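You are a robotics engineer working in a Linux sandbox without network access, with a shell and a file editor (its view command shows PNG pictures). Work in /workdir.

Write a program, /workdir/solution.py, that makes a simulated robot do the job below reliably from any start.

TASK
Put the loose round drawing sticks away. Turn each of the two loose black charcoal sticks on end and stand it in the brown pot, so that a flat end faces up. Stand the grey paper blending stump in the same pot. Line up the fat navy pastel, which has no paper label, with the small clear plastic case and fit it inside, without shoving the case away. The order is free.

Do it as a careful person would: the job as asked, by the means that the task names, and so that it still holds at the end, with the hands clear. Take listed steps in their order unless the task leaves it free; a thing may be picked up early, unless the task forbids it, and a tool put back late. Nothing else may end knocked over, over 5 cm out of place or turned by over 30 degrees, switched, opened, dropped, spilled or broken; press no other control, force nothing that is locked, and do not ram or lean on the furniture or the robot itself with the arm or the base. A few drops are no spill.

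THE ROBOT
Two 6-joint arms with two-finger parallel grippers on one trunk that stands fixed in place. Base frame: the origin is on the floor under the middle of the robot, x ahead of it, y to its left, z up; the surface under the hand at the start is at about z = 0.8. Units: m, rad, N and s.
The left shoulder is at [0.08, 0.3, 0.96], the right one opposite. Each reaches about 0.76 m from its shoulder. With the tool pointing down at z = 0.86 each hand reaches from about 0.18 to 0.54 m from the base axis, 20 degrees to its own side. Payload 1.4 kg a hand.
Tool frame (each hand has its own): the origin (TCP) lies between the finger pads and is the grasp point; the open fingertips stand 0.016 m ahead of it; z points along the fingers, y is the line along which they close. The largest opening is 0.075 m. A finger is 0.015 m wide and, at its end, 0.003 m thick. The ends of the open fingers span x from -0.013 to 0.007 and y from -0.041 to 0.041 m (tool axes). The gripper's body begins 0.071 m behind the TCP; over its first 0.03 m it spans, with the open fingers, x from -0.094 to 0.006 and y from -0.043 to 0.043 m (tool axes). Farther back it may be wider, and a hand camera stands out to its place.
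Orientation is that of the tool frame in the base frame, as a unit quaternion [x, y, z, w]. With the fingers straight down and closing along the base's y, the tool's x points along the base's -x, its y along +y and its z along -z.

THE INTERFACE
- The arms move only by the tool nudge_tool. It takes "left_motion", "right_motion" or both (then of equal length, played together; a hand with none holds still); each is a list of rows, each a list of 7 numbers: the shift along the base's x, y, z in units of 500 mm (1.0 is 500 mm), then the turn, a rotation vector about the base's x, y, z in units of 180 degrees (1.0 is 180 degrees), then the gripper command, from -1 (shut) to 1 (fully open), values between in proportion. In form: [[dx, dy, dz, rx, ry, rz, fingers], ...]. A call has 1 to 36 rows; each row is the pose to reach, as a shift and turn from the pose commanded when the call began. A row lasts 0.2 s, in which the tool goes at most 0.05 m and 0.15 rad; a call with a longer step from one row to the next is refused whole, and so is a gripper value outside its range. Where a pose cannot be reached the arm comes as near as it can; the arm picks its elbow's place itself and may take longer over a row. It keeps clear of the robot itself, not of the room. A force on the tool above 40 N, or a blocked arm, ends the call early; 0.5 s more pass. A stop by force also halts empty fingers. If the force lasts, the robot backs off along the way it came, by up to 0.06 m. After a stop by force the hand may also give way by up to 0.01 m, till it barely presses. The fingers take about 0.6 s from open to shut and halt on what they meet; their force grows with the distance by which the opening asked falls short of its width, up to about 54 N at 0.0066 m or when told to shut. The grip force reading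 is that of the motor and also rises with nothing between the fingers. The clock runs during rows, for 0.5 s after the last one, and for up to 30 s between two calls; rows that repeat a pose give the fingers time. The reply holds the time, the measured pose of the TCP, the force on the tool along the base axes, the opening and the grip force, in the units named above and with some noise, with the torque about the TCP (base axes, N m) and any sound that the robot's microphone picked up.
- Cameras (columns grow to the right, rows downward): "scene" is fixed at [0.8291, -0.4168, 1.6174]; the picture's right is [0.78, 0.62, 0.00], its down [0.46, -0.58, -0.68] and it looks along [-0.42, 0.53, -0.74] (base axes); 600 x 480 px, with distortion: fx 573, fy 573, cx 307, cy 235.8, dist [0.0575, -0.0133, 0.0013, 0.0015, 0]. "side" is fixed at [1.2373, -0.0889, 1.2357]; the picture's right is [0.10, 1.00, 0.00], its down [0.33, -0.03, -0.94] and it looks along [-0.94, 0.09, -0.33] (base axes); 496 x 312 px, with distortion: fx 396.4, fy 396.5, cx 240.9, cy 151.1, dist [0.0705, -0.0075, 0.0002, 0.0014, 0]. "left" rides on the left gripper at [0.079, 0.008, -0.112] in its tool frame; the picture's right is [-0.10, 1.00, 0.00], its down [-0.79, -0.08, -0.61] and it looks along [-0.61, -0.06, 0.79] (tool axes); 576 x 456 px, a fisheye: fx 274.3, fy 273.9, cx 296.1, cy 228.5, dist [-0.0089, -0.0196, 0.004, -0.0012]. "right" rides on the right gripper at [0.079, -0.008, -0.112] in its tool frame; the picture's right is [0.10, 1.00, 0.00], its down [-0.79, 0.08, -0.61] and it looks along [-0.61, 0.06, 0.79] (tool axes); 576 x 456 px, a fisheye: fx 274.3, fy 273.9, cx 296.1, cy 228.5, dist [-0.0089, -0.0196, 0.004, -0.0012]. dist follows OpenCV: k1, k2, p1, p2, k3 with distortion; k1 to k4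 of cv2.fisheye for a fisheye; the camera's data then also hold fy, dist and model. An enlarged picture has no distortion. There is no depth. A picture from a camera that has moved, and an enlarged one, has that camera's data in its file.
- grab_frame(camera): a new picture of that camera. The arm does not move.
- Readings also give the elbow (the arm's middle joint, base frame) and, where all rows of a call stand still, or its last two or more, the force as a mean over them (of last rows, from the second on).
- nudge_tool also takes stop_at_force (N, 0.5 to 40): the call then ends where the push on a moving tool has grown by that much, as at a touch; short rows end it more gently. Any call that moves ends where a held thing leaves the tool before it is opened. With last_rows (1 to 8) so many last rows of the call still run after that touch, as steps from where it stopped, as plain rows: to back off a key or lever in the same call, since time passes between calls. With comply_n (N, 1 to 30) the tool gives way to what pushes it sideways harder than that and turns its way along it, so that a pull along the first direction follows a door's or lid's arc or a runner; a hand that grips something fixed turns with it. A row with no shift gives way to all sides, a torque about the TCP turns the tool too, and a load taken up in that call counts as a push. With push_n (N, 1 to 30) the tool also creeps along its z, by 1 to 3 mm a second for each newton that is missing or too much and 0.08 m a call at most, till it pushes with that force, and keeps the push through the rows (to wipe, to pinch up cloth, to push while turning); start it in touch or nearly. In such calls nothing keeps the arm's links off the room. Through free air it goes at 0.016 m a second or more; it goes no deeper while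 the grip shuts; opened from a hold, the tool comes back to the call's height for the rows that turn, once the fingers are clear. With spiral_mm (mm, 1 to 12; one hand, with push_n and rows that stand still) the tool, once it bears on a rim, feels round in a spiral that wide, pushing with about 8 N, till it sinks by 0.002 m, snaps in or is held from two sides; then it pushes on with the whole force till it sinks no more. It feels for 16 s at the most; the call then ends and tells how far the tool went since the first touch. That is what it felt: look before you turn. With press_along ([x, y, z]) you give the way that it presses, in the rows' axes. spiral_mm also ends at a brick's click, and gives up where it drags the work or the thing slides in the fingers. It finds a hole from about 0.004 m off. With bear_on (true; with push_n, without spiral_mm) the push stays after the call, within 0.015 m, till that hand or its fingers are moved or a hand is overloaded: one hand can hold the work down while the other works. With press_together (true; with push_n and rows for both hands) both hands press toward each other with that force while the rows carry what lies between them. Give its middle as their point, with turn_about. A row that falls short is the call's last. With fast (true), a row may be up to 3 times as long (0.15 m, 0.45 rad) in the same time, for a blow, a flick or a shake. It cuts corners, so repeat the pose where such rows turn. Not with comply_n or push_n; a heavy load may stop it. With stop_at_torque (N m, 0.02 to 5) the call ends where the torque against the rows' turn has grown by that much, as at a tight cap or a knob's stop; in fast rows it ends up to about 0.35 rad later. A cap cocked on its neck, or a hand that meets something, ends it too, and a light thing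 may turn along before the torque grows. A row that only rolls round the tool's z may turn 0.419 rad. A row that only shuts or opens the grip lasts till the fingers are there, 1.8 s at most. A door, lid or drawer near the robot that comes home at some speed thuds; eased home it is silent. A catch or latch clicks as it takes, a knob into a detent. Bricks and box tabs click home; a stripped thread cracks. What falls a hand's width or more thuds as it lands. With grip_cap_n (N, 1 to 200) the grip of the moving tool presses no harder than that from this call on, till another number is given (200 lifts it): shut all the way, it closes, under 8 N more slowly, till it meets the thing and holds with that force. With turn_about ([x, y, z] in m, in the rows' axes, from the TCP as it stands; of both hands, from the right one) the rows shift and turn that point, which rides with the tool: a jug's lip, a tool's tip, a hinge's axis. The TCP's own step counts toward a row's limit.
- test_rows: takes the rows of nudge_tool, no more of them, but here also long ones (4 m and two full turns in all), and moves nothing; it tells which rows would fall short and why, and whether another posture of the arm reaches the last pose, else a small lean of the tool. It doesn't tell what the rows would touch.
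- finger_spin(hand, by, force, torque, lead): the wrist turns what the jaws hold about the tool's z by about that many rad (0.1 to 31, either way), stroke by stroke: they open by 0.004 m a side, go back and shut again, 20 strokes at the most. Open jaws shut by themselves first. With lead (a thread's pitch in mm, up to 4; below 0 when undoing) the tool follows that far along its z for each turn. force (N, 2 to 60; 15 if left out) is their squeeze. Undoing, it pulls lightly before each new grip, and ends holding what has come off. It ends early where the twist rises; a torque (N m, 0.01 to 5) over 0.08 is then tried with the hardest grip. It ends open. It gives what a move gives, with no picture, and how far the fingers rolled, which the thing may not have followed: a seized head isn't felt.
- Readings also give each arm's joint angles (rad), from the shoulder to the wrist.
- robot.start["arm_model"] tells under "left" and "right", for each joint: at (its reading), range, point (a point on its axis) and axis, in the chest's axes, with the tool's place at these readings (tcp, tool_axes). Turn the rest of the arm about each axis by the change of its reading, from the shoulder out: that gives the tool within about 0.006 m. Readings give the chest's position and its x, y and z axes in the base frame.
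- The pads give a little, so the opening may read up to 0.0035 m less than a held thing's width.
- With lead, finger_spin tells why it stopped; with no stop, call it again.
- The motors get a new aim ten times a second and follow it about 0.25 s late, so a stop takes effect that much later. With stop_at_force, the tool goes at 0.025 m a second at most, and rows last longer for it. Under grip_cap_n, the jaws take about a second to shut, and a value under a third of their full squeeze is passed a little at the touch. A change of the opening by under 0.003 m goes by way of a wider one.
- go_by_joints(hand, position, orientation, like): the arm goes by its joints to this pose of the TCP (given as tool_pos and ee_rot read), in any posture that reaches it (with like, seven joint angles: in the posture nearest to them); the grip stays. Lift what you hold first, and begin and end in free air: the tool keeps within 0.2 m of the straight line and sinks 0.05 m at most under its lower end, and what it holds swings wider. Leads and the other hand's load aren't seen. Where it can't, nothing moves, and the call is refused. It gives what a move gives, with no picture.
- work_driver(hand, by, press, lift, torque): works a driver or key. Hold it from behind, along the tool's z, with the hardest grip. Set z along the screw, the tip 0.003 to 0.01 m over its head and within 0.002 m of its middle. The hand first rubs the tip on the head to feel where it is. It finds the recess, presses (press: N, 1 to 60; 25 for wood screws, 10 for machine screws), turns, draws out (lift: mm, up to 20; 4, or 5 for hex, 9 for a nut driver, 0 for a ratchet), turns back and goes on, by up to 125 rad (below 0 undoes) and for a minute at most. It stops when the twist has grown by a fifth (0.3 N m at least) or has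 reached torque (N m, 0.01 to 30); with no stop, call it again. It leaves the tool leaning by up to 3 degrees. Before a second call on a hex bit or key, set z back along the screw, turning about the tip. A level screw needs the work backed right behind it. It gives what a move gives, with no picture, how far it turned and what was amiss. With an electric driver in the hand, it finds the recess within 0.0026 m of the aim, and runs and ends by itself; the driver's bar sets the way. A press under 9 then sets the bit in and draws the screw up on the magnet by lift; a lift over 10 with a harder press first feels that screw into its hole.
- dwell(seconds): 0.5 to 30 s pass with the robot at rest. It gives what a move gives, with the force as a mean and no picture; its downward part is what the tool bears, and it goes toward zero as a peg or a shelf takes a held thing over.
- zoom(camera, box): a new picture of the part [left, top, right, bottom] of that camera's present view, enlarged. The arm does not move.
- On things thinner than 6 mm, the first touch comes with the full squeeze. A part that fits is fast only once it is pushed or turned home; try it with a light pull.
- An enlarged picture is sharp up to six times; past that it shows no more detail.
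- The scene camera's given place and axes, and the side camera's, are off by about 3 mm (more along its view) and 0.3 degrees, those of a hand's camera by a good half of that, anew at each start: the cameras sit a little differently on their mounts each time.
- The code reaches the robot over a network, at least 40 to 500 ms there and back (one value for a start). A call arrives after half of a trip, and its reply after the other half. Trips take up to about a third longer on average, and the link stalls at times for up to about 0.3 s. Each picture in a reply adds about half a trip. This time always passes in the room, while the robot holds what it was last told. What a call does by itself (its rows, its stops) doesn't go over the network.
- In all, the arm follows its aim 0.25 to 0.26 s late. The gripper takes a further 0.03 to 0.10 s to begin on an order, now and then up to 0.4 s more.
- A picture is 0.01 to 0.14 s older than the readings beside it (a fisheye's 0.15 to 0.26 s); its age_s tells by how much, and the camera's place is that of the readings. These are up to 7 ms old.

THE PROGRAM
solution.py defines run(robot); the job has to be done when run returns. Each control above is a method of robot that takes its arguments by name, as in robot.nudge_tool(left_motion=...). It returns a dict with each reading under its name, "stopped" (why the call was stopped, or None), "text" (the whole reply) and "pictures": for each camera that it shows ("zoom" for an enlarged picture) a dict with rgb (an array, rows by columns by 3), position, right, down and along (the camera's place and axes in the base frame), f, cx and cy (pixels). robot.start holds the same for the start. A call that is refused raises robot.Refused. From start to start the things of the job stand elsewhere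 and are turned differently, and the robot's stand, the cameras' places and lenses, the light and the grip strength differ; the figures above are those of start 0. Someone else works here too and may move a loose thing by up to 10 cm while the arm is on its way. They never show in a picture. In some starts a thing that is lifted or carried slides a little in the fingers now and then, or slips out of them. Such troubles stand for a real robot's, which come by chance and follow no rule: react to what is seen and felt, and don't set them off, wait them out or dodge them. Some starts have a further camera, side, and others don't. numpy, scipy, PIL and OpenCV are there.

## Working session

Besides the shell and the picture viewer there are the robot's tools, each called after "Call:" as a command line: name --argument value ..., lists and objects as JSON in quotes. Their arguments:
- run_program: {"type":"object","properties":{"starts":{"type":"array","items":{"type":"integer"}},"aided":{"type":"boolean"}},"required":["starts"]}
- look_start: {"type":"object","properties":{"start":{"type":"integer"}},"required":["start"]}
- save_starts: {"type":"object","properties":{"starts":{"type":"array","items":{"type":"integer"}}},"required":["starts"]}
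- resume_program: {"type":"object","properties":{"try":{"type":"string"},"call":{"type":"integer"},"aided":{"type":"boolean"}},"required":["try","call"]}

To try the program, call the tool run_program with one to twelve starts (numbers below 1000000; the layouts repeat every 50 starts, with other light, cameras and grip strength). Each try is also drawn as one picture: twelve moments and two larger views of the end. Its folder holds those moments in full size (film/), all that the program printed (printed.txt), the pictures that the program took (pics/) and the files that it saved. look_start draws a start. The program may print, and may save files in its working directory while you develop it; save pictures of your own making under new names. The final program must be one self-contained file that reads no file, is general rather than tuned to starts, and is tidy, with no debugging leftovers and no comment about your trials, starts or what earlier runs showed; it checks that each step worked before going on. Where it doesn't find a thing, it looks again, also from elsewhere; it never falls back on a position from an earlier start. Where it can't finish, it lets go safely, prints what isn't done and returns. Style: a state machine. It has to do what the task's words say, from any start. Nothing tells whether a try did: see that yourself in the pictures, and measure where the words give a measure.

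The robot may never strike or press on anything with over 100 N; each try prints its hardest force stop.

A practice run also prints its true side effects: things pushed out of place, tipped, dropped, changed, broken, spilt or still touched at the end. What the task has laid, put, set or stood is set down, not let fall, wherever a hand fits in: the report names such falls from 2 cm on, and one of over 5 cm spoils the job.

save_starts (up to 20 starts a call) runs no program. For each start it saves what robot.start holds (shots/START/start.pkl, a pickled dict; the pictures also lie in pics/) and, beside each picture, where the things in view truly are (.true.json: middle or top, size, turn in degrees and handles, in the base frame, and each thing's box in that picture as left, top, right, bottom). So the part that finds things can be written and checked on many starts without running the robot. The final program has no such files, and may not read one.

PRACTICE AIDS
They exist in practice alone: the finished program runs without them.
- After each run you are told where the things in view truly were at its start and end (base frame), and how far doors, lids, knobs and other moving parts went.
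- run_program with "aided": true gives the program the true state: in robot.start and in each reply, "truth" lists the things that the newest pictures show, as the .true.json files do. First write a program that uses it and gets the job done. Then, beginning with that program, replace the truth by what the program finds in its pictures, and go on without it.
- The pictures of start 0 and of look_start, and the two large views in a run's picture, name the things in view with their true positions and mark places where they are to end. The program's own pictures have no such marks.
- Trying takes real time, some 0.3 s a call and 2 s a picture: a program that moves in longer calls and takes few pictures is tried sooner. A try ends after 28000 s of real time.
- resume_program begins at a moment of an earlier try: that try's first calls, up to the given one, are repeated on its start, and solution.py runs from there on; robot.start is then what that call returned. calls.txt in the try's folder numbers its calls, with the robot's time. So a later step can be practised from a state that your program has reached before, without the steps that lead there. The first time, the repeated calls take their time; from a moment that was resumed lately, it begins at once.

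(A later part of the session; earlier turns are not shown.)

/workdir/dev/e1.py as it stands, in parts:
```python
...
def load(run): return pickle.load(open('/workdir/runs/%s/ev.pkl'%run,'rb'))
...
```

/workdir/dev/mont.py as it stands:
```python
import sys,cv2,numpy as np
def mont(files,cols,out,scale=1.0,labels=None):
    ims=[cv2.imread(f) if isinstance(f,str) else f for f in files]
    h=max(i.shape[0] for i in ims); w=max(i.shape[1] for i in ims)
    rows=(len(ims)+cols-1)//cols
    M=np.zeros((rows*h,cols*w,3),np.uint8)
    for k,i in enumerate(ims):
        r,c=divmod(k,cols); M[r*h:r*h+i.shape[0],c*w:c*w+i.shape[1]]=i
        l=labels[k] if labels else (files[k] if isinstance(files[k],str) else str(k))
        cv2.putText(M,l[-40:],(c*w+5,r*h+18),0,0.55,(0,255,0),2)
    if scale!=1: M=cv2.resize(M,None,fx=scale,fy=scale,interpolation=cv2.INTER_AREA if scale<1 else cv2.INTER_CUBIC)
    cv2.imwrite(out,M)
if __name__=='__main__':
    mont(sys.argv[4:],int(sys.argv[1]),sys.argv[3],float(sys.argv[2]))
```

Call:
run_program --starts '[1001,1007,1010,1021,1013,1023,1038,1043,1000,1027,1012,1005]'

```text
start 1001: the program ran to its end; ended at 357 s after 178 calls; force stops 0; side effects: none; picture: runs/021_start1001/film.png
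truly, at the start (base frame, m): charcoal stick middle [0.568, 0.087, 0.805], turned 169.0 degrees; brush water pot middle [0.75, 0.021, 0.842], turned 144.0 degrees; charcoal stick middle [0.537, -0.037, 0.805], turned 128.0 degrees; paper blending stump middle [0.468, 0.15, 0.807], turned 94.0 degrees; fat pastel middle [0.377, 0.007, 0.811], turned 63.0 degrees; clear case top [0.455, -0.234, 0.804], turned 172.0 degrees; clear pastel case middle [0.455, -0.234, 0.813], turned 172.0 degrees; blue working pastel middle [0.694, 0.249, 0.812], turned -7.0 degrees; red working pastel middle [0.706, 0.285, 0.812], turned -1.0 degrees; pastel dish middle [0.7, 0.23, 0.807], turned -94.0 degrees; yellow working pastel middle [0.706, 0.213, 0.812], turned -1.0 degrees; green working pastel middle [0.694, 0.177, 0.812], turned -7.0 degrees; square pastel middle [0.66, -0.504, 0.815], turned -90.0 degrees; square pastel middle [0.68, -0.504, 0.815], turned -89.0 degrees; sanguine pastel pencil middle [0.74, 0.42, 0.804], turned -2.0 degrees; square pastel middle [0.66, -0.551, 0.815], turned -90.0 degrees
truly, at the end (base frame, m): charcoal stick middle [0.756, 0.031, 0.866], turned -33.0 degrees; brush water pot middle [0.75, 0.021, 0.842], turned 144.0 degrees; charcoal stick middle [0.739, 0.031, 0.86], turned 99.0 degrees; paper blending stump middle [0.745, 0.002, 0.87], turned -132.0 degrees; fat pastel middle [0.453, -0.232, 0.815], turned -8.0 degrees; clear case top [0.455, -0.234, 0.804], turned 172.0 degrees; clear pastel case middle [0.455, -0.234, 0.813], turned 172.0 degrees
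Everything is put away.

start 1007: the program ran to its end; ended at 313 s after 153 calls; force stops 0; side effects: none; picture: runs/021_start1007/film.png
truly, at the start (base frame, m): charcoal stick middle [0.555, 0.069, 0.805], turned -60.0 degrees; brush water pot middle [0.746, 0.13, 0.842], turned -1.0 degrees; charcoal stick middle [0.439, 0.251, 0.805], turned 138.0 degrees; paper blending stump middle [0.353, 0.04, 0.807], turned 102.0 degrees; fat pastel middle [0.429, -0.019, 0.811], turned 3.0 degrees; clear case top [0.458, -0.249, 0.804], turned -25.0 degrees; clear pastel case middle [0.458, -0.249, 0.813], turned -25.0 degrees; blue working pastel middle [0.644, 0.299, 0.812], turned -7.0 degrees; green working pastel middle [0.644, 0.227, 0.812], turned -7.0 degrees; pastel dish middle [0.65, 0.28, 0.807], turned -94.0 degrees; red working pastel middle [0.656, 0.335, 0.812], turned -1.0 degrees; yellow working pastel middle [0.656, 0.263, 0.812], turned -1.0 degrees; square pastel middle [0.61, -0.454, 0.815], turned -90.0 degrees; square pastel middle [0.63, -0.454, 0.815], turned -89.0 degrees; square pastel middle [0.61, -0.501, 0.815], turned -90.0 degrees; square pastel middle [0.65, -0.453, 0.815], turned -90.0 degrees
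truly, at the end (base frame, m): charcoal stick middle [0.75, 0.135, 0.866], turned 153.0 degrees; brush water pot middle [0.746, 0.13, 0.842], turned -1.0 degrees; charcoal stick middle [0.76, 0.131, 0.86], turned -139.0 degrees; paper blending stump middle [0.738, 0.115, 0.867], turned 99.0 degrees; fat pastel middle [0.456, -0.25, 0.815], turned -22.0 degrees; clear case top [0.456, -0.25, 0.804], turned -24.0 degrees; clear pastel case middle [0.456, -0.25, 0.813], turned -24.0 degrees; square pastel middle [0.61, -0.454, 0.815], turned -90.0 degrees; square pastel middle [0.61, -0.501, 0.815], turned -90.0 degrees; square pastel middle [0.61, -0.548, 0.815], turned -89.0 degrees; square pastel middle [0.61, -0.594, 0.815], turned -90.0 degrees; square pastel middle [0.63, -0.454, 0.815], turned -89.0 degrees; square pastel middle [0.63, -0.5, 0.815], turned -90.0 degrees; square pastel middle [0.63, -0.548, 0.814], turned -90.0 degrees
Everything is put away.

start 1010: the program ran to its end; ended at 358 s after 175 calls; force stops 0; side effects: none; picture: runs/021_start1010/film.png
truly, at the start (base frame, m): charcoal stick middle [0.531, 0.038, 0.805], turned -177.0 degrees; brush water pot middle [0.734, -0.023, 0.842], turned 50.0 degrees; charcoal stick middle [0.48, 0.141, 0.805], turned 90.0 degrees; paper blending stump middle [0.334, 0.115, 0.807], turned -85.0 degrees; fat pastel middle [0.351, -0.088, 0.811], turned -22.0 degrees; clear case top [0.379, -0.192, 0.804], turned 43.0 degrees; clear pastel case middle [0.379, -0.192, 0.813], turned 43.0 degrees; blue working pastel middle [0.644, 0.299, 0.812], turned -7.0 degrees; green working pastel middle [0.644, 0.227, 0.812], turned -7.0 degrees; pastel dish middle [0.65, 0.28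, 0.807], turned -94.0 degrees; yellow working pastel middle [0.656, 0.263, 0.812], turned -1.0 degrees; red working pastel middle [0.656, 0.335, 0.812], turned -1.0 degrees; square pastel middle [0.61, -0.454, 0.815], turned -90.0 degrees; square pastel middle [0.63, -0.454, 0.815], turned -89.0 degrees; square pastel middle [0.61, -0.501, 0.815], turned -90.0 degrees; square pastel middle [0.65, -0.453, 0.815], turned -90.0 degrees
truly, at the end (base frame, m): charcoal stick middle [0.746, -0.006, 0.866], turned -154.0 degrees; brush water pot middle [0.73, -0.025, 0.842], turned 50.0 degrees; charcoal stick middle [0.749, -0.018, 0.864], turned 42.0 degrees; paper blending stump middle [0.717, -0.034, 0.867], turned 67.0 degrees; fat pastel middle [0.378, -0.193, 0.815], turned -137.0 degrees; clear case top [0.379, -0.192, 0.804], turned 43.0 degrees; clear pastel case middle [0.379, -0.192, 0.813], turned 43.0 degrees; square pastel middle [0.61, -0.454, 0.815], turned -90.0 degrees; square pastel middle [0.61, -0.501, 0.815], turned -90.0 degrees; square pastel middle [0.61, -0.548, 0.815], turned -89.0 degrees; square pastel middle [0.63, -0.454, 0.815], turned -89.0 degrees; square pastel middle [0.61, -0.594, 0.815], turned -90.0 degrees; square pastel middle [0.63, -0.5, 0.815], turned -90.0 degrees; square pastel middle [0.63, -0.548, 0.814], turned -90.0 degrees; square pastel middle [0.61, -0.642, 0.815], turned -90.0 degrees; square pastel middle [0.65, -0.453, 0.815], turned -90.0 degrees
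Everything is put away.

start 1021: the program ran to its end; ended at 341 s after 172 calls; force stops 0; side effects: none; picture: runs/021_start1021/film.png
truly, at the start (base frame, m): charcoal stick middle [0.559, 0.004, 0.805], turned 176.0 degrees; brush water pot middle [0.714, 0.004, 0.842], turned -12.0 degrees; charcoal stick middle [0.534, 0.113, 0.805], turned 50.0 degrees; paper blending stump middle [0.371, -0.051, 0.807], turned 72.0 degrees; fat pastel middle [0.453, -0.158, 0.811], turned -81.0 degrees; clear case top [0.482, -0.273, 0.804], turned -29.0 degrees; clear pastel case middle [0.482, -0.273, 0.813], turned -29.0 degrees; blue working pastel middle [0.694, 0.249, 0.812], turned -7.0 degrees; red working pastel middle [0.706, 0.285, 0.812], turned -1.0 degrees; pastel dish middle [0.7, 0.23, 0.807], turned -94.0 degrees; yellow working pastel middle [0.706, 0.213, 0.812], turned -1.0 degrees; green working pastel middle [0.694, 0.177, 0.812], turned -7.0 degrees; square pastel middle [0.66, -0.504, 0.815], turned -90.0 degrees; square pastel middle [0.68, -0.504, 0.815], turned -89.0 degrees; sanguine pastel pencil middle [0.74, 0.42, 0.804], turned -2.0 degrees; square pastel middle [0.66, -0.551, 0.815], turned -90.0 degrees
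truly, at the end (base frame, m): charcoal stick middle [0.72, 0.007, 0.866], turned -53.0 degrees; brush water pot middle [0.714, 0.004, 0.842], turned -12.0 degrees; charcoal stick middle [0.733, 0.002, 0.862], turned -134.0 degrees; paper blending stump middle [0.703, -0.006, 0.867], turned -107.0 degrees; fat pastel middle [0.483, -0.272, 0.815], turned -29.0 degrees; clear case top [0.484, -0.274, 0.804], turned -30.0 degrees; clear pastel case middle [0.484, -0.274, 0.813], turned -30.0 degrees
Everything is put away.

start 1013: the program ran to its end; ended at 471 s after 216 calls; force stops 0; side effects: none; picture: runs/021_start1013/film.png
truly, at the start (base frame, m): charcoal stick middle [0.473, 0.058, 0.805], turned -166.0 degrees; brush water pot middle [0.664, 0.018, 0.842], turned 160.0 degrees; charcoal stick middle [0.355, 0.271, 0.805], turned 9.0 degrees; paper blending stump middle [0.265, 0.25, 0.807], turned 86.0 degrees; fat pastel middle [0.377, -0.002, 0.811], turned 150.0 degrees; clear case top [0.339, -0.132, 0.804], turned 126.0 degrees; clear pastel case middle [0.339, -0.132, 0.813], turned 126.0 degrees; square pastel middle [0.56, -0.404, 0.815], turned -90.0 degrees; green working pastel middle [0.594, 0.277, 0.812], turned -7.0 degrees; blue working pastel middle [0.594, 0.349, 0.812], turned -7.0 degrees; yellow working pastel middle [0.606, 0.313, 0.812], turned -1.0 degrees; pastel dish middle [0.6, 0.33, 0.807], turned -94.0 degrees; square pastel middle [0.58, -0.404, 0.815], turned -89.0 degrees; square pastel middle [0.56, -0.451, 0.815], turned -90.0 degrees; red working pastel middle [0.606, 0.385, 0.812], turned -1.0 degrees; square pastel middle [0.6, -0.403, 0.815], turned -90.0 degrees
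truly, at the end (base frame, m): charcoal stick middle [0.682, 0.008, 0.862], turned 100.0 degrees; brush water pot middle [0.664, 0.018, 0.842], turned 160.0 degrees; charcoal stick middle [0.657, 0.004, 0.86], turned -75.0 degrees; paper blending stump middle [0.672, -0.004, 0.874], turned -77.0 degrees; fat pastel middle [0.337, -0.132, 0.815], turned 127.0 degrees; clear case top [0.337, -0.133, 0.804], turned 127.0 degrees; square pastel middle [0.56, -0.451, 0.815], turned -90.0 degrees; square pastel middle [0.56, -0.498, 0.815], turned -89.0 degrees; square pastel middle [0.56, -0.404, 0.815], turned -90.0 degrees; square pastel middle [0.56, -0.544, 0.815], turned -90.0 degrees; clear pastel case middle [0.337, -0.133, 0.813], turned 127.0 degrees; square pastel middle [0.58, -0.45, 0.815], turned -90.0 degrees; square pastel middle [0.58, -0.498, 0.814], turned -90.0 degrees; square pastel middle [0.56, -0.592, 0.815], turned -90.0 degrees; square pastel middle [0.58, -0.404, 0.815], turned -89.0 degrees; square pastel middle [0.58, -0.545, 0.814], turned -90.0 degrees
Everything is put away.

start 1023: the program ran to its end; ended at 342 s after 180 calls; force stops 0; side effects: none; picture: runs/021_start1023/film.png
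truly, at the start (base frame, m): charcoal stick middle [0.529, 0.087, 0.805], turned -157.0 degrees; brush water pot middle [0.798, 0.099, 0.842], turned 79.0 degrees; charcoal stick middle [0.48, 0.197, 0.805], turned -61.0 degrees; paper blending stump middle [0.339, 0.282, 0.807], turned 57.0 degrees; fat pastel middle [0.341, -0.03, 0.811], turned 112.0 degrees; clear case top [0.522, -0.124, 0.804], turned 121.0 degrees; clear pastel case middle [0.522, -0.124, 0.813], turned 121.0 degrees; square pastel middle [0.61, -0.404, 0.815], turned -90.0 degrees; green working pastel middle [0.644, 0.277, 0.812], turned -7.0 degrees; blue working pastel middle [0.644, 0.349, 0.812], turned -7.0 degrees; pastel dish middle [0.65, 0.33, 0.807], turned -94.0 degrees; yellow working pastel middle [0.656, 0.313, 0.812], turned -1.0 degrees; square pastel middle [0.61, -0.451, 0.815], turned -90.0 degrees; red working pastel middle [0.656, 0.385, 0.812], turned -1.0 degrees; square pastel middle [0.63, -0.45, 0.815], turned -90.0 degrees; square pastel middle [0.61, -0.498, 0.815], turned -89.0 degrees
truly, at the end (base frame, m): charcoal stick middle [0.8, 0.082, 0.861], turned 53.0 degrees; brush water pot middle [0.798, 0.099, 0.842], turned 79.0 degrees; charcoal stick middle [0.787, 0.11, 0.861], turned -90.0 degrees; paper blending stump middle [0.799, 0.121, 0.874], turned 97.0 degrees; fat pastel middle [0.524, -0.129, 0.815], turned 121.0 degrees; clear case top [0.52, -0.125, 0.804], turned 121.0 degrees; square pastel middle [0.61, -0.451, 0.815], turned -90.0 degrees; square pastel middle [0.61, -0.498, 0.815], turned -89.0 degrees; square pastel middle [0.61, -0.404, 0.815], turned -90.0 degrees; square pastel middle [0.63, -0.45, 0.815], turned -90.0 degrees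; square pastel middle [0.63, -0.498, 0.814], turned -90.0 degrees; square pastel middle [0.63, -0.404, 0.815], turned -89.0 degrees
Everything is put away.

start 1038: the program ran to its end; ended at 343 s after 158 calls; force stops 0; side effects: none; picture: runs/021_start1038/film.png
truly, at the start (base frame, m): charcoal stick middle [0.574, 0.077, 0.805], turned -73.0 degrees; brush water pot middle [0.721, -0.067, 0.842], turned -164.0 degrees; charcoal stick middle [0.511, 0.023, 0.805], turned 87.0 degrees; paper blending stump middle [0.443, 0.152, 0.807], turned -19.0 degrees; fat pastel middle [0.395, -0.252, 0.811], turned 15.0 degrees; clear case top [0.541, -0.215, 0.804], turned -45.0 degrees; clear pastel case middle [0.541, -0.215, 0.813], turned -45.0 degrees; blue working pastel middle [0.694, 0.249, 0.812], turned -7.0 degrees; red working pastel middle [0.706, 0.285, 0.812], turned -1.0 degrees; pastel dish middle [0.7, 0.23, 0.807], turned -94.0 degrees; yellow working pastel middle [0.706, 0.213, 0.812], turned -1.0 degrees; green working pastel middle [0.694, 0.177, 0.812], turned -7.0 degrees; square pastel middle [0.66, -0.551, 0.815], turned -90.0 degrees; sanguine pastel pencil middle [0.74, 0.42, 0.804], turned -2.0 degrees; square pastel middle [0.68, -0.55, 0.815], turned -90.0 degrees; indigo pastel pencil middle [0.74, 0.455, 0.804], turned 2.0 degrees
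truly, at the end (base frame, m): charcoal stick middle [0.697, -0.065, 0.865], turned 22.0 degrees; brush water pot middle [0.721, -0.067, 0.842], turned -164.0 degrees; charcoal stick middle [0.731, -0.053, 0.861], turned 100.0 degrees; paper blending stump middle [0.737, -0.079, 0.87], turned 157.0 degrees; fat pastel middle [0.54, -0.215, 0.815], turned -44.0 degrees; clear case top [0.541, -0.216, 0.804], turned -46.0 degrees; clear pastel case middle [0.541, -0.216, 0.813], turned -46.0 degrees
Everything is put away.

start 1043: the program ran to its end; ended at 393 s after 167 calls; force stops 0; side effects: none; picture: runs/021_start1043/film.png
truly, at the start (base frame, m): charcoal stick middle [0.521, 0.06, 0.805], turned 62.0 degrees; brush water pot middle [0.781, -0.079, 0.842], turned -147.0 degrees; charcoal stick middle [0.445, 0.052, 0.805], turned -69.0 degrees; paper blending stump middle [0.431, 0.187, 0.807], turned 13.0 degrees; fat pastel middle [0.408, -0.07, 0.811], turned -96.0 degrees; clear case top [0.438, -0.22, 0.804], turned -121.0 degrees; clear pastel case middle [0.438, -0.22, 0.813], turned -121.0 degrees; blue working pastel middle [0.644, 0.249, 0.812], turned -7.0 degrees; red working pastel middle [0.656, 0.285, 0.812], turned -1.0 degrees; pastel dish middle [0.65, 0.23, 0.807], turned -94.0 degrees; yellow working pastel middle [0.656, 0.213, 0.812], turned -1.0 degrees; green working pastel middle [0.644, 0.177, 0.812], turned -7.0 degrees; square pastel middle [0.61, -0.504, 0.815], turned -90.0 degrees; sanguine pastel pencil middle [0.69, 0.42, 0.804], turned -2.0 degrees; square pastel middle [0.61, -0.551, 0.815], turned -90.0 degrees; indigo pastel pencil middle [0.69, 0.455, 0.804], turned 2.0 degrees
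truly, at the end (base frame, m): charcoal stick middle [0.802, -0.075, 0.864], turned 179.0 degrees; brush water pot middle [0.781, -0.079, 0.842], turned -147.0 degrees; charcoal stick middle [0.78, -0.068, 0.859], turned 106.0 degrees; paper blending stump middle [0.757, -0.083, 0.875], turned 163.0 degrees; fat pastel middle [0.438, -0.219, 0.815], turned -121.0 degrees; clear case top [0.438, -0.22, 0.804], turned -121.0 degrees; clear pastel case middle [0.438, -0.22, 0.813], turned -121.0 degrees; square pastel middle [0.61, -0.504, 0.815], turned -90.0 degrees; square pastel middle [0.63, -0.504, 0.815], turned -89.0 degrees
Everything is put away.

start 1000: the program ran to its end; ended at 364 s after 184 calls; force stops 0; side effects: none; picture: runs/021_start1000/film.png
truly, at the start (base frame, m): charcoal stick middle [0.475, 0.176, 0.805], turned 107.0 degrees; brush water pot middle [0.737, 0.094, 0.842], turned -79.0 degrees; charcoal stick middle [0.398, 0.104, 0.805], turned 85.0 degrees; paper blending stump middle [0.345, 0.214, 0.807], turned 91.0 degrees; fat pastel middle [0.473, 0.034, 0.811], turned 58.0 degrees; clear case top [0.469, -0.121, 0.804], turned -170.0 degrees; square pastel middle [0.56, -0.404, 0.815], turned -90.0 degrees; clear pastel case middle [0.469, -0.121, 0.813], turned -170.0 degrees; green working pastel middle [0.594, 0.277, 0.812], turned -7.0 degrees; blue working pastel middle [0.594, 0.349, 0.812], turned -7.0 degrees; square pastel middle [0.58, -0.404, 0.815], turned -89.0 degrees; yellow working pastel middle [0.606, 0.313, 0.812], turned -1.0 degrees; pastel dish middle [0.6, 0.33, 0.807], turned -94.0 degrees; square pastel middle [0.56, -0.451, 0.815], turned -90.0 degrees; square pastel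 middle [0.6, -0.403, 0.815], turned -90.0 degrees; red working pastel middle [0.606, 0.385, 0.812], turned -1.0 degrees
truly, at the end (base frame, m): charcoal stick middle [0.725, 0.105, 0.861], turned 93.0 degrees; brush water pot middle [0.737, 0.094, 0.842], turned -80.0 degrees; charcoal stick middle [0.743, 0.076, 0.863], turned -92.0 degrees; paper blending stump middle [0.75, 0.09, 0.866], turned 148.0 degrees; fat pastel middle [0.471, -0.121, 0.815], turned -168.0 degrees; clear case top [0.469, -0.121, 0.804], turned -170.0 degrees; square pastel middle [0.56, -0.451, 0.815], turned -90.0 degrees; square pastel middle [0.56, -0.498, 0.815], turned -89.0 degrees; square pastel middle [0.56, -0.404, 0.815], turned -90.0 degrees; square pastel middle [0.56, -0.544, 0.815], turned -90.0 degrees; square pastel middle [0.58, -0.45, 0.815], turned -90.0 degrees; square pastel middle [0.58, -0.498, 0.814], turned -90.0 degrees; square pastel middle [0.58, -0.404, 0.815], turned -89.0 degrees; square pastel middle [0.58, -0.545, 0.814], turned -90.0 degrees; square pastel middle [0.6, -0.45, 0.815], turned -90.0 degrees; square pastel middle [0.6, -0.497, 0.815], turned -89.0 degrees
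Everything is put away.

start 1027: the program ran to its end; ended at 370 s after 156 calls; force stops 0; side effects: none; picture: runs/021_start1027/film.png
truly, at the start (base frame, m): charcoal stick middle [0.511, 0.144, 0.805], turned -115.0 degrees; brush water pot middle [0.692, 0.03, 0.842], turned 141.0 degrees; charcoal stick middle [0.455, -0.014, 0.805], turned -178.0 degrees; paper blending stump middle [0.4, 0.094, 0.807], turned 77.0 degrees; fat pastel middle [0.394, -0.189, 0.811], turned 154.0 degrees; clear case top [0.526, -0.239, 0.804], turned 81.0 degrees; clear pastel case middle [0.526, -0.239, 0.813], turned 81.0 degrees; blue working pastel middle [0.644, 0.299, 0.812], turned -7.0 degrees; green working pastel middle [0.644, 0.227, 0.812], turned -7.0 degrees; pastel dish middle [0.65, 0.28, 0.807], turned -94.0 degrees; red working pastel middle [0.656, 0.335, 0.812], turned -1.0 degrees; yellow working pastel middle [0.656, 0.263, 0.812], turned -1.0 degrees; square pastel middle [0.61, -0.454, 0.815], turned -90.0 degrees; square pastel middle [0.63, -0.454, 0.815], turned -89.0 degrees; square pastel middle [0.61, -0.501, 0.815], turned -90.0 degrees; square pastel middle [0.65, -0.453, 0.815], turned -90.0 degrees
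truly, at the end (base frame, m): charcoal stick middle [0.695, 0.044, 0.86], turned -64.0 degrees; brush water pot middle [0.692, 0.03, 0.842], turned 140.0 degrees; charcoal stick middle [0.693, 0.021, 0.866], turned 155.0 degrees; paper blending stump middle [0.68, 0.021, 0.867], turned -111.0 degrees; fat pastel middle [0.527, -0.241, 0.815], turned 81.0 degrees; clear case top [0.526, -0.239, 0.804], turned 81.0 degrees; clear pastel case middle [0.526, -0.239, 0.813], turned 81.0 degrees; square pastel middle [0.61, -0.454, 0.815], turned -90.0 degrees; square pastel middle [0.61, -0.501, 0.815], turned -90.0 degrees; square pastel middle [0.61, -0.548, 0.815], turned -89.0 degrees; square pastel middle [0.61, -0.594, 0.815], turned -90.0 degrees; square pastel middle [0.63, -0.454, 0.815], turned -89.0 degrees; square pastel middle [0.63, -0.5, 0.815], turned -90.0 degrees; square pastel middle [0.63, -0.548, 0.814], turned -90.0 degrees; square pastel middle [0.61, -0.642, 0.815], turned -90.0 degrees
Everything is put away.

start 1012: the program ran to its end; ended at 405 s after 192 calls; force stops 0; side effects: none; picture: runs/021_start1012/film.png
truly, at the start (base frame, m): charcoal stick middle [0.532, 0.17, 0.805], turned -72.0 degrees; brush water pot middle [0.77, 0.069, 0.842], turned -3.0 degrees; charcoal stick middle [0.495, 0.07, 0.805], turned 168.0 degrees; paper blending stump middle [0.349, 0.153, 0.807], turned -70.0 degrees; fat pastel middle [0.415, -0.152, 0.811], turned -66.0 degrees; clear case top [0.515, -0.045, 0.804], turned 119.0 degrees; square pastel middle [0.61, -0.404, 0.815], turned -90.0 degrees; green working pastel middle [0.644, 0.277, 0.812], turned -7.0 degrees; blue working pastel middle [0.644,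 0.349, 0.812], turned -7.0 degrees; square pastel middle [0.63, -0.404, 0.815], turned -89.0 degrees; pastel dish middle [0.65, 0.33, 0.807], turned -94.0 degrees; yellow working pastel middle [0.656, 0.313, 0.812], turned -1.0 degrees; square pastel middle [0.61, -0.451, 0.815], turned -90.0 degrees; red working pastel middle [0.656, 0.385, 0.812], turned -1.0 degrees; square pastel middle [0.65, -0.403, 0.815], turned -90.0 degrees; square pastel middle [0.63, -0.45, 0.815], turned -90.0 degrees
truly, at the end (base frame, m): charcoal stick middle [0.76, 0.076, 0.859], turned -65.0 degrees; brush water pot middle [0.77, 0.069, 0.842], turned -3.0 degrees; charcoal stick middle [0.783, 0.07, 0.86], turned 153.0 degrees; paper blending stump middle [0.764, 0.054, 0.867], turned -146.0 degrees; fat pastel middle [0.511, -0.045, 0.815], turned -60.0 degrees; clear case top [0.513, -0.046, 0.804], turned 120.0 degrees; square pastel middle [0.61, -0.451, 0.815], turned -90.0 degrees; square pastel middle [0.61, -0.498, 0.815], turned -89.0 degrees; square pastel middle [0.61, -0.404, 0.815], turned -90.0 degrees; square pastel middle [0.61, -0.544, 0.815], turned -90.0 degrees; square pastel middle [0.63, -0.45, 0.815], turned -90.0 degrees; square pastel middle [0.61, -0.592, 0.815], turned -90.0 degrees; square pastel middle [0.63, -0.498, 0.814], turned -90.0 degrees; square pastel middle [0.63, -0.404, 0.815], turned -89.0 degrees; square pastel middle [0.63, -0.545, 0.814], turned -90.0 degrees; square pastel middle [0.65, -0.45, 0.815], turned -90.0 degrees
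Everything is put away.

start 1005: the program ran to its end; ended at 282 s after 139 calls; force stops 0; side effects: none; picture: runs/021_start1005/film.png
truly, at the start (base frame, m): charcoal stick middle [0.437, 0.13, 0.805], turned 73.0 degrees; brush water pot middle [0.698, 0.048, 0.842], turned 16.0 degrees; charcoal stick middle [0.356, 0.084, 0.805], turned 92.0 degrees; paper blending stump middle [0.264, 0.046, 0.807], turned 135.0 degrees; fat pastel middle [0.26, -0.17, 0.811], turned 100.0 degrees; clear case top [0.385, -0.053, 0.804], turned 54.0 degrees; blue working pastel middle [0.544, 0.299, 0.812], turned -7.0 degrees; pastel dish middle [0.55, 0.28, 0.807], turned -94.0 degrees; red working pastel middle [0.556, 0.335, 0.812], turned -1.0 degrees; yellow working pastel middle [0.556, 0.263, 0.812], turned -1.0 degrees; green working pastel middle [0.544, 0.227, 0.812], turned -7.0 degrees; square pastel middle [0.51, -0.454, 0.815], turned -90.0 degrees; square pastel middle [0.53, -0.454, 0.815], turned -89.0 degrees; square pastel middle [0.55, -0.453, 0.815], turned -90.0 degrees; square pastel middle [0.51, -0.501, 0.815], turned -90.0 degrees; square pastel middle [0.57, -0.453, 0.815], turned -90.0 degrees
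truly, at the end (base frame, m): charcoal stick middle [0.687, 0.037, 0.86], turned 88.0 degrees; brush water pot middle [0.698, 0.048, 0.842], turned 16.0 degrees; charcoal stick middle [0.721, 0.053, 0.865], turned 32.0 degrees; paper blending stump middle [0.707, 0.067, 0.872], turned -110.0 degrees; fat pastel middle [0.385, -0.052, 0.815], turned 56.0 degrees; clear case top [0.385, -0.053, 0.804], turned 54.0 degrees; square pastel middle [0.51, -0.454, 0.815], turned -90.0 degrees; square pastel middle [0.51, -0.501, 0.815], turned -90.0 degrees; square pastel middle [0.51, -0.548, 0.815], turned -89.0 degrees; square pastel middle [0.53, -0.454, 0.815], turned -89.0 degrees; square pastel middle [0.53, -0.5, 0.815], turned -90.0 degrees; square pastel middle [0.51, -0.594, 0.815], turned -90.0 degrees; square pastel middle [0.53, -0.548, 0.814], turned -90.0 degrees; square pastel middle [0.55, -0.453, 0.815], turned -90.0 degrees; square pastel middle [0.55, -0.5, 0.815], turned -90.0 degrees; square pastel middle [0.53, -0.595, 0.814], turned -90.0 degrees
Everything is put away.
```

```bash
cd /workdir; cp solution.py dev/good_021.py; cd dev; python3 - <<'E'
from e1 import *
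ev=load('020_start41'); t=[e for e in ev if 'truth' in e][-1]['truth']
for q in t:
    if q['name'] in('charcoal stick','paper blending stump','brush water pot'): print(q)
E
ls ../runs/021_start1012 ../runs/021_start1012/film; ls ../runs/021_start1012/pics | tail -8
```

```text
{'name': 'charcoal stick', 'centre': [0.595, -0.075, 0.863], 'size': [0.124, 0.01, 0.01], 'yaw': 168.0, 'tilt': 113, 'foot_top_z': [0.804, 0.922]}
{'name': 'brush water pot', 'centre': [0.587, -0.055, 0.842], 'size': [0.076, 0.074, 0.085], 'yaw': 178.0, 'tilt': 0, 'foot_top_z': [0.8, 0.885]}
{'name': 'charcoal stick', 'centre': [0.599, -0.042, 0.861], 'size': [0.124, 0.01, 0.01], 'yaw': -84.0, 'tilt': 103, 'foot_top_z': [0.803, 0.92]}
{'name': 'paper blending stump', 'centre': [0.595, -0.063, 0.876], 'size': [0.145, 0.014, 0.014], 'yaw': -16.0, 'tilt': 86, 'foot_top_z': [0.803, 0.949]}
../runs/021_start1012:
calls.txt
film
film.png
pics
printed.txt
solution.py

../runs/021_start1012/film:
00_0s.png
01_17s.png
02_43s.png
03_68s.png
04_89s.png
05_112s.png
06_145s.png
07_184s.png
08_231s.png
09_275s.png
10_343s.png
11_405s.png
224_zoom.json
224_zoom.png
225_zoom.json
225_zoom.png
226_zoom.json
226_zoom.png
227_zoom.json
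227_zoom.png
```

```bash
cd /workdir/dev; cat > t1.py <<'E'
from e1 import *
import glob,os
def lean(q):
    L=q['size'][0]; w=q['size'][1]; ext=q['foot_top_z'][1]-q['foot_top_z'][0]
    th=np.radians(np.arange(5,60,0.1)); return np.degrees(th[np.argmin(np.abs(L*np.cos(th)+1.2*w*np.sin(th)-ext))])
A=[]
for a in sys.argv[1:]:
  for run in sorted(glob.glob('/workdir/runs/%s*'%a)):
    run=os.path.basename(run); ev=load(run); o=run+': '; last=None
    for e in ev:
        if e['tag']!='scene': continue
        pot=[q for q in e['truth'] if q['name']=='brush water pot']
        if not pot: continue
        c=np.array(pot[0]['centre']); ins=[q for q in e['truth'] if q['name'] in('charcoal stick','paper blending stump') and q['centre'][2]>0.84]
        s=' '.join('%s%.0f(r%.0f)'%(q['name'][0],lean(q),1000*np.linalg.norm((q['centre']-c)[:2])) for q in ins)
        if s and len(ins)!=last: o+='| '+s+' '
        last=len(ins)
    A+=[lean(q) for q in ins if q['name'][0]=='c']; print(o)
print(np.percentile(A,[0,10,25,50,75,90,100]).round(1))
E
python3 t1.py 018 019 020
```

```text
018_start11: | c23(r18) | c23(r18) c31(r12) | c11(r25) c29(r16) p26(r18) 
018_start14: | c21(r20) | c26(r19) p27(r17) | c5(r2) c26(r21) p29(r16) 
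018_start25: | c21(r19) | c31(r11) c21(r21) | c28(r15) c17(r24) p13(r23) 
018_start30: | c19(r20) | c31(r12) c23(r23) | c26(r18) c28(r19) p18(r21) 
018_start39: | p18(r22) | c23(r20) p29(r15) | c23(r20) c11(r10) p27(r19) 
018_start45: | c11(r11) | c26(r16) c29(r13) | c24(r18) c28(r17) p33(r14) 
018_start8: | c23(r20) | c28(r18) p22(r19) | c5(r7) c28(r16) p20(r23) 
018_start9: | c21(r19) | c27(r15) c17(r21) | c26(r17) c19(r21) p16(r23) 
019_start16: | c27(r17) | c26(r16) c28(r17) | c24(r16) c26(r19) p16(r23) 
019_start17: | c29(r14) | c23(r18) c29(r15) | c26(r17) c27(r17) p7(r6) 
019_start19: | c26(r17) | c24(r18) c17(r22) | c17(r21) c21(r22) p32(r14) 
019_start24: | c5(r8) | c23(r19) c60(r187) | c26(r21) c23(r19) p32(r13) 
019_start26: | c11(r9) | c32(r13) c23(r18) | c30(r16) c17(r22) p16(r23) 
019_start28: | c19(r20) | c19(r20) c26(r16) | c17(r20) c24(r21) p7(r24) 
019_start29: | c28(r15) | c29(r16) c11(r11) | c26(r18) c21(r22) p30(r14) 
019_start31: | c24(r17) | c28(r18) p22(r20) | c29(r14) c21(r20) p16(r23) 
019_start32: | c26(r16) | c31(r13) c27(r19) | c30(r14) c23(r22) p7(r2) 
019_start33: | c19(r19) | c23(r21) c24(r16) | c26(r20) c23(r18) p7(r13) 
019_start34: | c23(r18) | c21(r18) c21(r20) | c11(r24) c21(r22) p18(r22) 
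019_start35: | c26(r18) | c23(r19) c21(r22) | c15(r22) c27(r20) p23(r19) 
020_start11: | c23(r19) | c23(r19) c31(r11) | c15(r24) c26(r17) p30(r11) 
020_start19: | c26(r17) | c26(r18) c11(r24) | c21(r21) c11(r25) p20(r22) 
020_start36: | c27(r15) | c11(r25) c21(r20) | c29(r16) c15(r23) p16(r22) 
020_start37: | c23(r18) | c26(r18) c23(r17) | c23(r21) c23(r19) p16(r22) 
020_start40: | c21(r18) | c23(r19) c27(r17) | c19(r22) c27(r18) p31(r13) 
020_start41: | c31(r11) | c27(r15) c30(r14) | c24(r22) c26(r18) p7(r11) 
020_start42: | c23(r18) | c23(r19) c31(r12) | c23(r19) c30(r14) p20(r22) 
020_start44: | c24(r17) | c28(r17) c21(r19) | c26(r20) c15(r22) p18(r22) 
020_start46: | c24(r18) | c11(r24) c26(r17) | c11(r26) c30(r16) p18(r22) 
020_start47: | c19(r19) | c23(r19) c32(r11) | c17(r23) c32(r13) p16(r23) 
020_start48: | c26(r16) | c21(r19) c26(r19) | c11(r22) c26(r19) p18(r21) 
020_start49: | c26(r17) | c26(r18) c26(r18) | c21(r22) c28(r19) p24(r19) 
[ 5.5 11.1 17.2 23.4 25.9 29.3 32.5]
```

```bash
cd /workdir && cmp solution.py dev/good_021.py && echo same && wc -l solution.py src/*.py && ls runs | tail -15 && cat src/d_plan.py
```

```text
same
  1528 solution.py
    75 src/a_head.py
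   392 src/b_vision.py
   300 src/c_arm.py
   259 src/d_plan.py
   502 src/e_job.py
  3056 total
020_start47
020_start48
020_start49
021_start1000
021_start1001
021_start1005
021_start1007
021_start1010
021_start1012
021_start1013
021_start1021
021_start1023
021_start1027
021_start1038
021_start1043
# -------------------------------------------------------------------- planning

HOVER = 0.045
CASE_DEPTH = CASE.height - FLOOR
GRIP_OFFSET = {CHARCOAL: 0.047, STUMP: 0.042, PASTEL: 0.0}  # from the middle, away from the foot
STICK_PINCH = (0.0, 0.0, 0.011)
PASTEL_PINCH = (-0.003, 0.0, 0.014)  # shallow, so that the fingertips fit into the case too
ROLLS = np.arange(-18, 19, 3) * DEGREE


class World:
    """What stands on the table: the known things, the tall dark lid, and other clutter."""
    CELL = 0.004
    LID_TOP, CLUTTER_TOP = TABLE + 0.05, TABLE + 0.025

    def __init__(self, view, edge, things, setbacks):
        self.edge, self.things = edge, things
        self.setbacks = setbacks  # (side, pose) of grasps that came to nothing
        grid = level_grid((0.5, 0), (0.45, 0.6), self.CELL, TABLE + 0.005)
        self.corner = grid[0, 0, :2]
        on_table = grid[..., 0] > edge + 0.02
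        dark = np.all([view.sample(grid + UP * z)[..., 0] < view.dim for z in (0, 0.04)], 0)
        dark = cv2.morphologyEx(np.uint8(dark & on_table), cv2.MORPH_CLOSE, np.ones((3, 3)))
        self.to_lid = self.distances(cv2.morphologyEx(dark, cv2.MORPH_OPEN, np.ones((9, 9))))
        view = View(view.picture)
        for thing in things:
            view.hide(thing.surface, margin=7)
        marks = (np.abs(contrast_map(view.sample(grid + UP * 0.008), 20)) > (0.35, 0.16)).any(-1)
        self.to_clutter = self.distances(marks & on_table)

    def distances(self, mask):
        return cv2.distanceTransform(np.uint8(mask == 0), cv2.DIST_L2, 5) * self.CELL

    def room_over(self, distances, top, points):
        cells = np.clip(np.round((points[..., :2] - self.corner) / self.CELL).astype(int),
                        0, np.subtract(distances.shape, 1))
        return np.maximum(distances[cells[..., 0], cells[..., 1]], points[..., 2] - top)

    def room(self, points, without=None):
        """How far sets of points keep from the lid and from the known things."""
        rooms = [np.maximum(thing.distance_to(points), points[..., 2] - TABLE - thing.kind.height)
                 for thing in self.things if thing is not without]
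        return np.min([self.room_over(self.to_lid, self.LID_TOP, points), *rooms], (0, -1))

    def elbow_room(self, points):
        return self.room_over(self.to_clutter, self.CLUTTER_TOP, points).min(-1)

    def lets_pass(self, points):
        """Does a path keep as clear of everything as its ends allow?"""
        room = np.minimum(self.room(points), points[..., 2].min(-1) - self.CLUTTER_TOP)
        steps = np.arange(len(room))
        wanted = np.minimum(room[0] + 0.004 * steps, room[-1] + 0.004 * steps[::-1])
        return (room >= np.minimum(wanted, 0.035) - 0.005).all()

    def one(self, kind):
        return next((thing for thing in self.things if thing.kind is kind), None)

    def swap(self, old, new=None):
        self.things = [thing for thing in self.things if thing is not old] + [new] * bool(new)


@dataclass
class Grasp:
    """A way to hold a thing: which of its ends is the foot, and how the tool leans."""
    side: str
    flip: float
    lean: float
    roll: float
    offset: float
    cost: float

    def pose(self, thing):
        return grasp_pose(thing.kind, thing.middle, thing.yaw + self.flip, self.lean, self.roll,
                          self.offset)

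    def reachable_pose(self, thing):
        """The planned pose, leaned a little if the thing lies farther off than was thought."""
        less, aside = np.meshgrid(np.arange(0, 13, 1.5), np.arange(-9, 10, 1.5))
        poses = grasp_pose(thing.kind, thing.middle, np.full_like(less, thing.yaw + self.flip),
                           self.lean - less * DEGREE, self.roll + aside * DEGREE, self.offset)
        lack = np.maximum(0, 0.004 - spare_reach(self.side, poses, raised(poses, 0.03)))
        return poses.reshape(-1, 4, 4)[np.argmin(np.hypot(less, 1.5 * aside) + 3000 * lack)]


@dataclass
class Plan:
    """A thing to fetch. With a stopover, it is first laid down where it can be gripped better."""
    thing: Thing
    grasp: Grasp
    cost: float
    stopover: Thing = None


def approach_gap(kind):
    return {PASTEL: FULL_GAP, CASE: PASTEL.length + 0.012}.get(kind, kind.width + 0.024)


def grasp_pose(kind, middle, yaw, lean, roll, offset):
    """The pastel is held by its ends, on the table as in the case. A stick is held from both
    sides, with the fingertips on the table and its foot toward the tool's x."""
    if kind not in STICKS:
        return pinned(tool_axes(yaw + np.pi / 2, lean, roll), PASTEL_PINCH, middle)
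    pose = pinned(tool_axes(yaw, lean, roll), STICK_PINCH, middle - offset * heading(yaw))
    return raised(pose, -tip_height(pose, kind.width))


def shortfall(value, enough):
    return np.maximum(0, 1 - value / enough)**2


def awkwardness(world, side, poses, gap, without):
    """The cost of coming down to these poses: by reach, by neighbours, by the table's edge,
    and by how like they are to grasps that have failed."""
    spare = np.minimum(spare_reach(side, poses, raised(poses, HOVER + 0.01)), trunk_room(poses))
    points = carry(poses, hand_points(gap))
    room = world.room(points, without)
    inward = carry(poses, finger_points(gap)[:, 1])[..., 0].min(-1) - world.edge
    cost = (4 * shortfall(spare, 0.02) + 10 * shortfall(room, 0.014)
            + 3 * shortfall(world.elbow_room(points), 0.01)
            + np.minimum(3 * shortfall(inward, 0.012), 9))
    for failed in (pose for hand, pose in world.setbacks if hand == side):
        unlikeness = (np.linalg.norm(origin(poses) - origin(failed), axis=-1) / 0.06
                      + np.linalg.norm(poses[..., :3, :3] - failed[:3, :3], axis=(-2, -1)))
        cost = cost + 4 * np.maximum(0, 1 - unlikeness)
    return np.where((spare > 0.003) & (room > -0.003), cost, np.inf)


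def grasps(world, side, thing, leans, best_lean, offset=0.0):
    """The best grasp of a thing for each of its ends and each lean, the cheapest first."""
    flip, lean, roll = np.meshgrid((0, np.pi), np.multiply(leans, DEGREE), ROLLS, indexing="ij")
    poses = grasp_pose(thing.kind, thing.middle, thing.yaw + flip, lean, roll, offset)
    cost = (awkwardness(world, side, poses, approach_gap(thing.kind), thing)
            + (roll / DEGREE / (10 if thing.kind in STICKS else 5))**2
            + ((lean / DEGREE - best_lean) / (20 if thing.kind is PASTEL else 10))**2)
    best = [(*index, np.argmin(cost[index])) for index in np.ndindex(cost.shape[:2])]
    return sorted((Grasp(side, flip[i], lean[i], roll[i], offset, cost[i])
                   for i in best if np.isfinite(cost[i])), key=lambda grasp: grasp.cost)


def case_grasp(world, side):
    """How a hand would hold the pastel once it lies in the case; None if out of reach."""
    return next(iter(grasps(world, side, world.one(CASE), range(-36, 1, 4), -12)), None)


def foot_of(held):
    return carry(held.pose, [[held.kind.length / 2, 0, 0]])[0]


def pot_poses(world, side, held, pot, slot, margin=0.005):
    """Tool poses from which to see the pot, to enter it and to stand a held stick in it.

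    The first two sticks get to lean to either side, out of the way of the fingers. The tool
    points nearly level, and the less it is pitched down, the farther it reaches."""
    way = pot.middle - SHOULDERS[side]
    azimuth = np.arctan2(way[1], way[0])
    out, aside = heading(azimuth), heading(azimuth + np.pi / 2) * {0: 1, 1: -1}.get(slot, 0)
    upright = np.arctan2(held.pose[2, 0], held.pose[0, 0])
    rim, bottom = pot.middle + UP * POT.height / 2, pot.middle + UP * (FLOOR - POT.height / 2)

    def first_within_reach(options, margin=margin):
        pitch, place = map(np.array, zip(*options))
        poses = pinned(turn(np.cross(UP, aside) * 7 * DEGREE)
                       @ tool_axes(np.full_like(pitch, azimuth + np.pi), pitch - np.pi / 2),
                       foot_of(held), place)
        points = carry(poses, HAND_BODY)
        fine = ((spare_reach(side, poses) > margin) & (world.room(points) > 0.012)
                & (points[..., 2].min(-1) > world.CLUTTER_TOP))
        return (poses[np.argmax(fine)], np.argmax(fine)) if fine.any() else (None, None)

    tilts = np.arange(-3, 13, 1.5) * DEGREE
    pitches = [(max(upright - tilt, 8 * DEGREE), ahead)
               for tilt, ahead in [*zip(tilts, -0.03 * tilts), (tilts[-1], -0.012)]]
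    seated, strain = first_within_reach([(pitch, bottom - 0.010 * aside + ahead * out)
                                         for pitch, ahead in pitches])
    if seated is None:
        return None
    pitch, ahead = pitches[strain]
    entry, _ = first_within_reach([
        (max(pitch - less, 0), rim + 0.018 * UP - 0.005 * aside + (ahead - 0.02 * less) * out)
        for less in np.arange(0, 22, 3) * DEGREE])
    lookout, _ = first_within_reach([
        (pitch, rim + 0.022 * UP - back * out + beside * np.cross(UP, out))
        for pitch, back in product(np.arange(38, 10, -3) * DEGREE, (0.13, 0.15))
        for beside in np.multiply((-0.07, 0.07), 1 if slot == 0 else -1)], max(margin, 0.012))
    if entry is None or lookout is None:
        return None
    return lookout, entry, seated, 0.3 * strain + 0.6 * max(strain - 5, 0)**2


def as_gripped(pose, thing, grasp):
    """A thing in the tool frame, with its x toward its foot, once the fingers have centred it."""
    local = np.linalg.inv(pose) @ thing.pose @ turn(grasp.flip * UP)
    if thing.kind is PASTEL:
        return Thing(PASTEL, shift(origin(local) * [1, 0, 1]) @ turn(np.pi / 2 * UP))
    pitch = np.arctan2(local[2, 0], local[0, 0])
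    return Thing(thing.kind, shift(origin(local) * [1, 0, 1]) @ turn([0, -pitch, 0]))


def direct_plans(world, thing, slot):
    """Ways to take a thing straight to where it belongs."""
    for side in SHOULDERS:
        if thing.kind is PASTEL:
            seat = case_grasp(world, side)
            for grasp in grasps(world, side, thing, range(-30, 16, 5), 0)[:1] if seat else ():
                yield Plan(thing, grasp, grasp.cost + seat.cost)
            continue
        for grasp in grasps(world, side, thing, (14, 18, 22), 22, GRIP_OFFSET[thing.kind])[:3]:
            held = as_gripped(grasp.pose(thing), thing, grasp)
            poses = pot_poses(world, side, held, world.one(POT), slot)
            if poses:
                yield Plan(thing, grasp, grasp.cost + poses[-1])


def stopovers(world, thing):
    """Free places for a thing, from which one hand or the other can grip it well."""
    kind = thing.kind
    x, y, yaw = np.meshgrid(np.arange(world.edge + 0.04, 0.56, 0.025), np.arange(-0.3, 0.4, 0.03),
                            np.arange(0, 2 * np.pi, 15 * DEGREE))
    middle = np.stack([x, y, np.full_like(x, TABLE + kind.height / 2)], -1).reshape(-1, 3)
    yaw = yaw.reshape(-1)
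    spine = np.linspace(-0.5, 0.5, 9)[:, None] * kind.length
    body = middle[:, None] + heading(yaw)[:, None] * spine
    cost = (10 * shortfall(world.room(body, thing), 0.045)
            + 6 * shortfall(world.elbow_room(body), 0.03)
            + 10 * shortfall(body[..., 0].min(-1) - world.edge, 0.06)
            + 6 * np.linalg.norm(middle - thing.middle, axis=1))
    poses = grasp_pose(kind, middle, yaw, np.full_like(yaw, 0 if kind is PASTEL else 22 * DEGREE),
                       np.zeros_like(yaw), GRIP_OFFSET[kind])
    for side in SHOULDERS:
        total = cost + awkwardness(world, side, poses, approach_gap(kind), thing) + 2 * shortfall(
            spare_reach(side, poses), 0.05)
        for i in np.argsort(total)[:60:6]:
            if np.isfinite(total[i]):
                yield total[i], Thing.on_table(kind, middle[i], yaw[i])


def stopover_plans(world, thing, slot):
    """Ways to lay a thing down elsewhere first, for a better grip or for the other hand."""
    leans = range(-30, 21, 5)
    picks = {side: grasps(world, side, thing, leans, 10) for side in SHOULDERS}
    for cost, stopover in sorted(stopovers(world, thing), key=lambda option: option[0]):
        world.swap(thing, stopover)
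        onward = min((plan.cost for plan in direct_plans(world, stopover, slot)), default=np.inf)
        lays = {side: grasps(world, side, stopover, leans, 10) for side in SHOULDERS}
        world.swap(stopover, thing)
        for side in SHOULDERS:
            for pick, lay in product(picks[side], lays[side]):
                if pick.lean == lay.lean and np.isfinite(onward):
                    place = Thing.on_table(thing.kind, stopover.middle, stopover.yaw + lay.flip)
                    yield Plan(thing, pick, 4 + cost + onward + (pick.cost + lay.cost) / 2, place)


def best_plan(world, thing, slot):
    plans = list(direct_plans(world, thing, slot))
    if not any(plan.cost < 9 for plan in plans):
        plans += stopover_plans(world, thing, slot)
    return min(plans, key=lambda plan: plan.cost, default=None)
```

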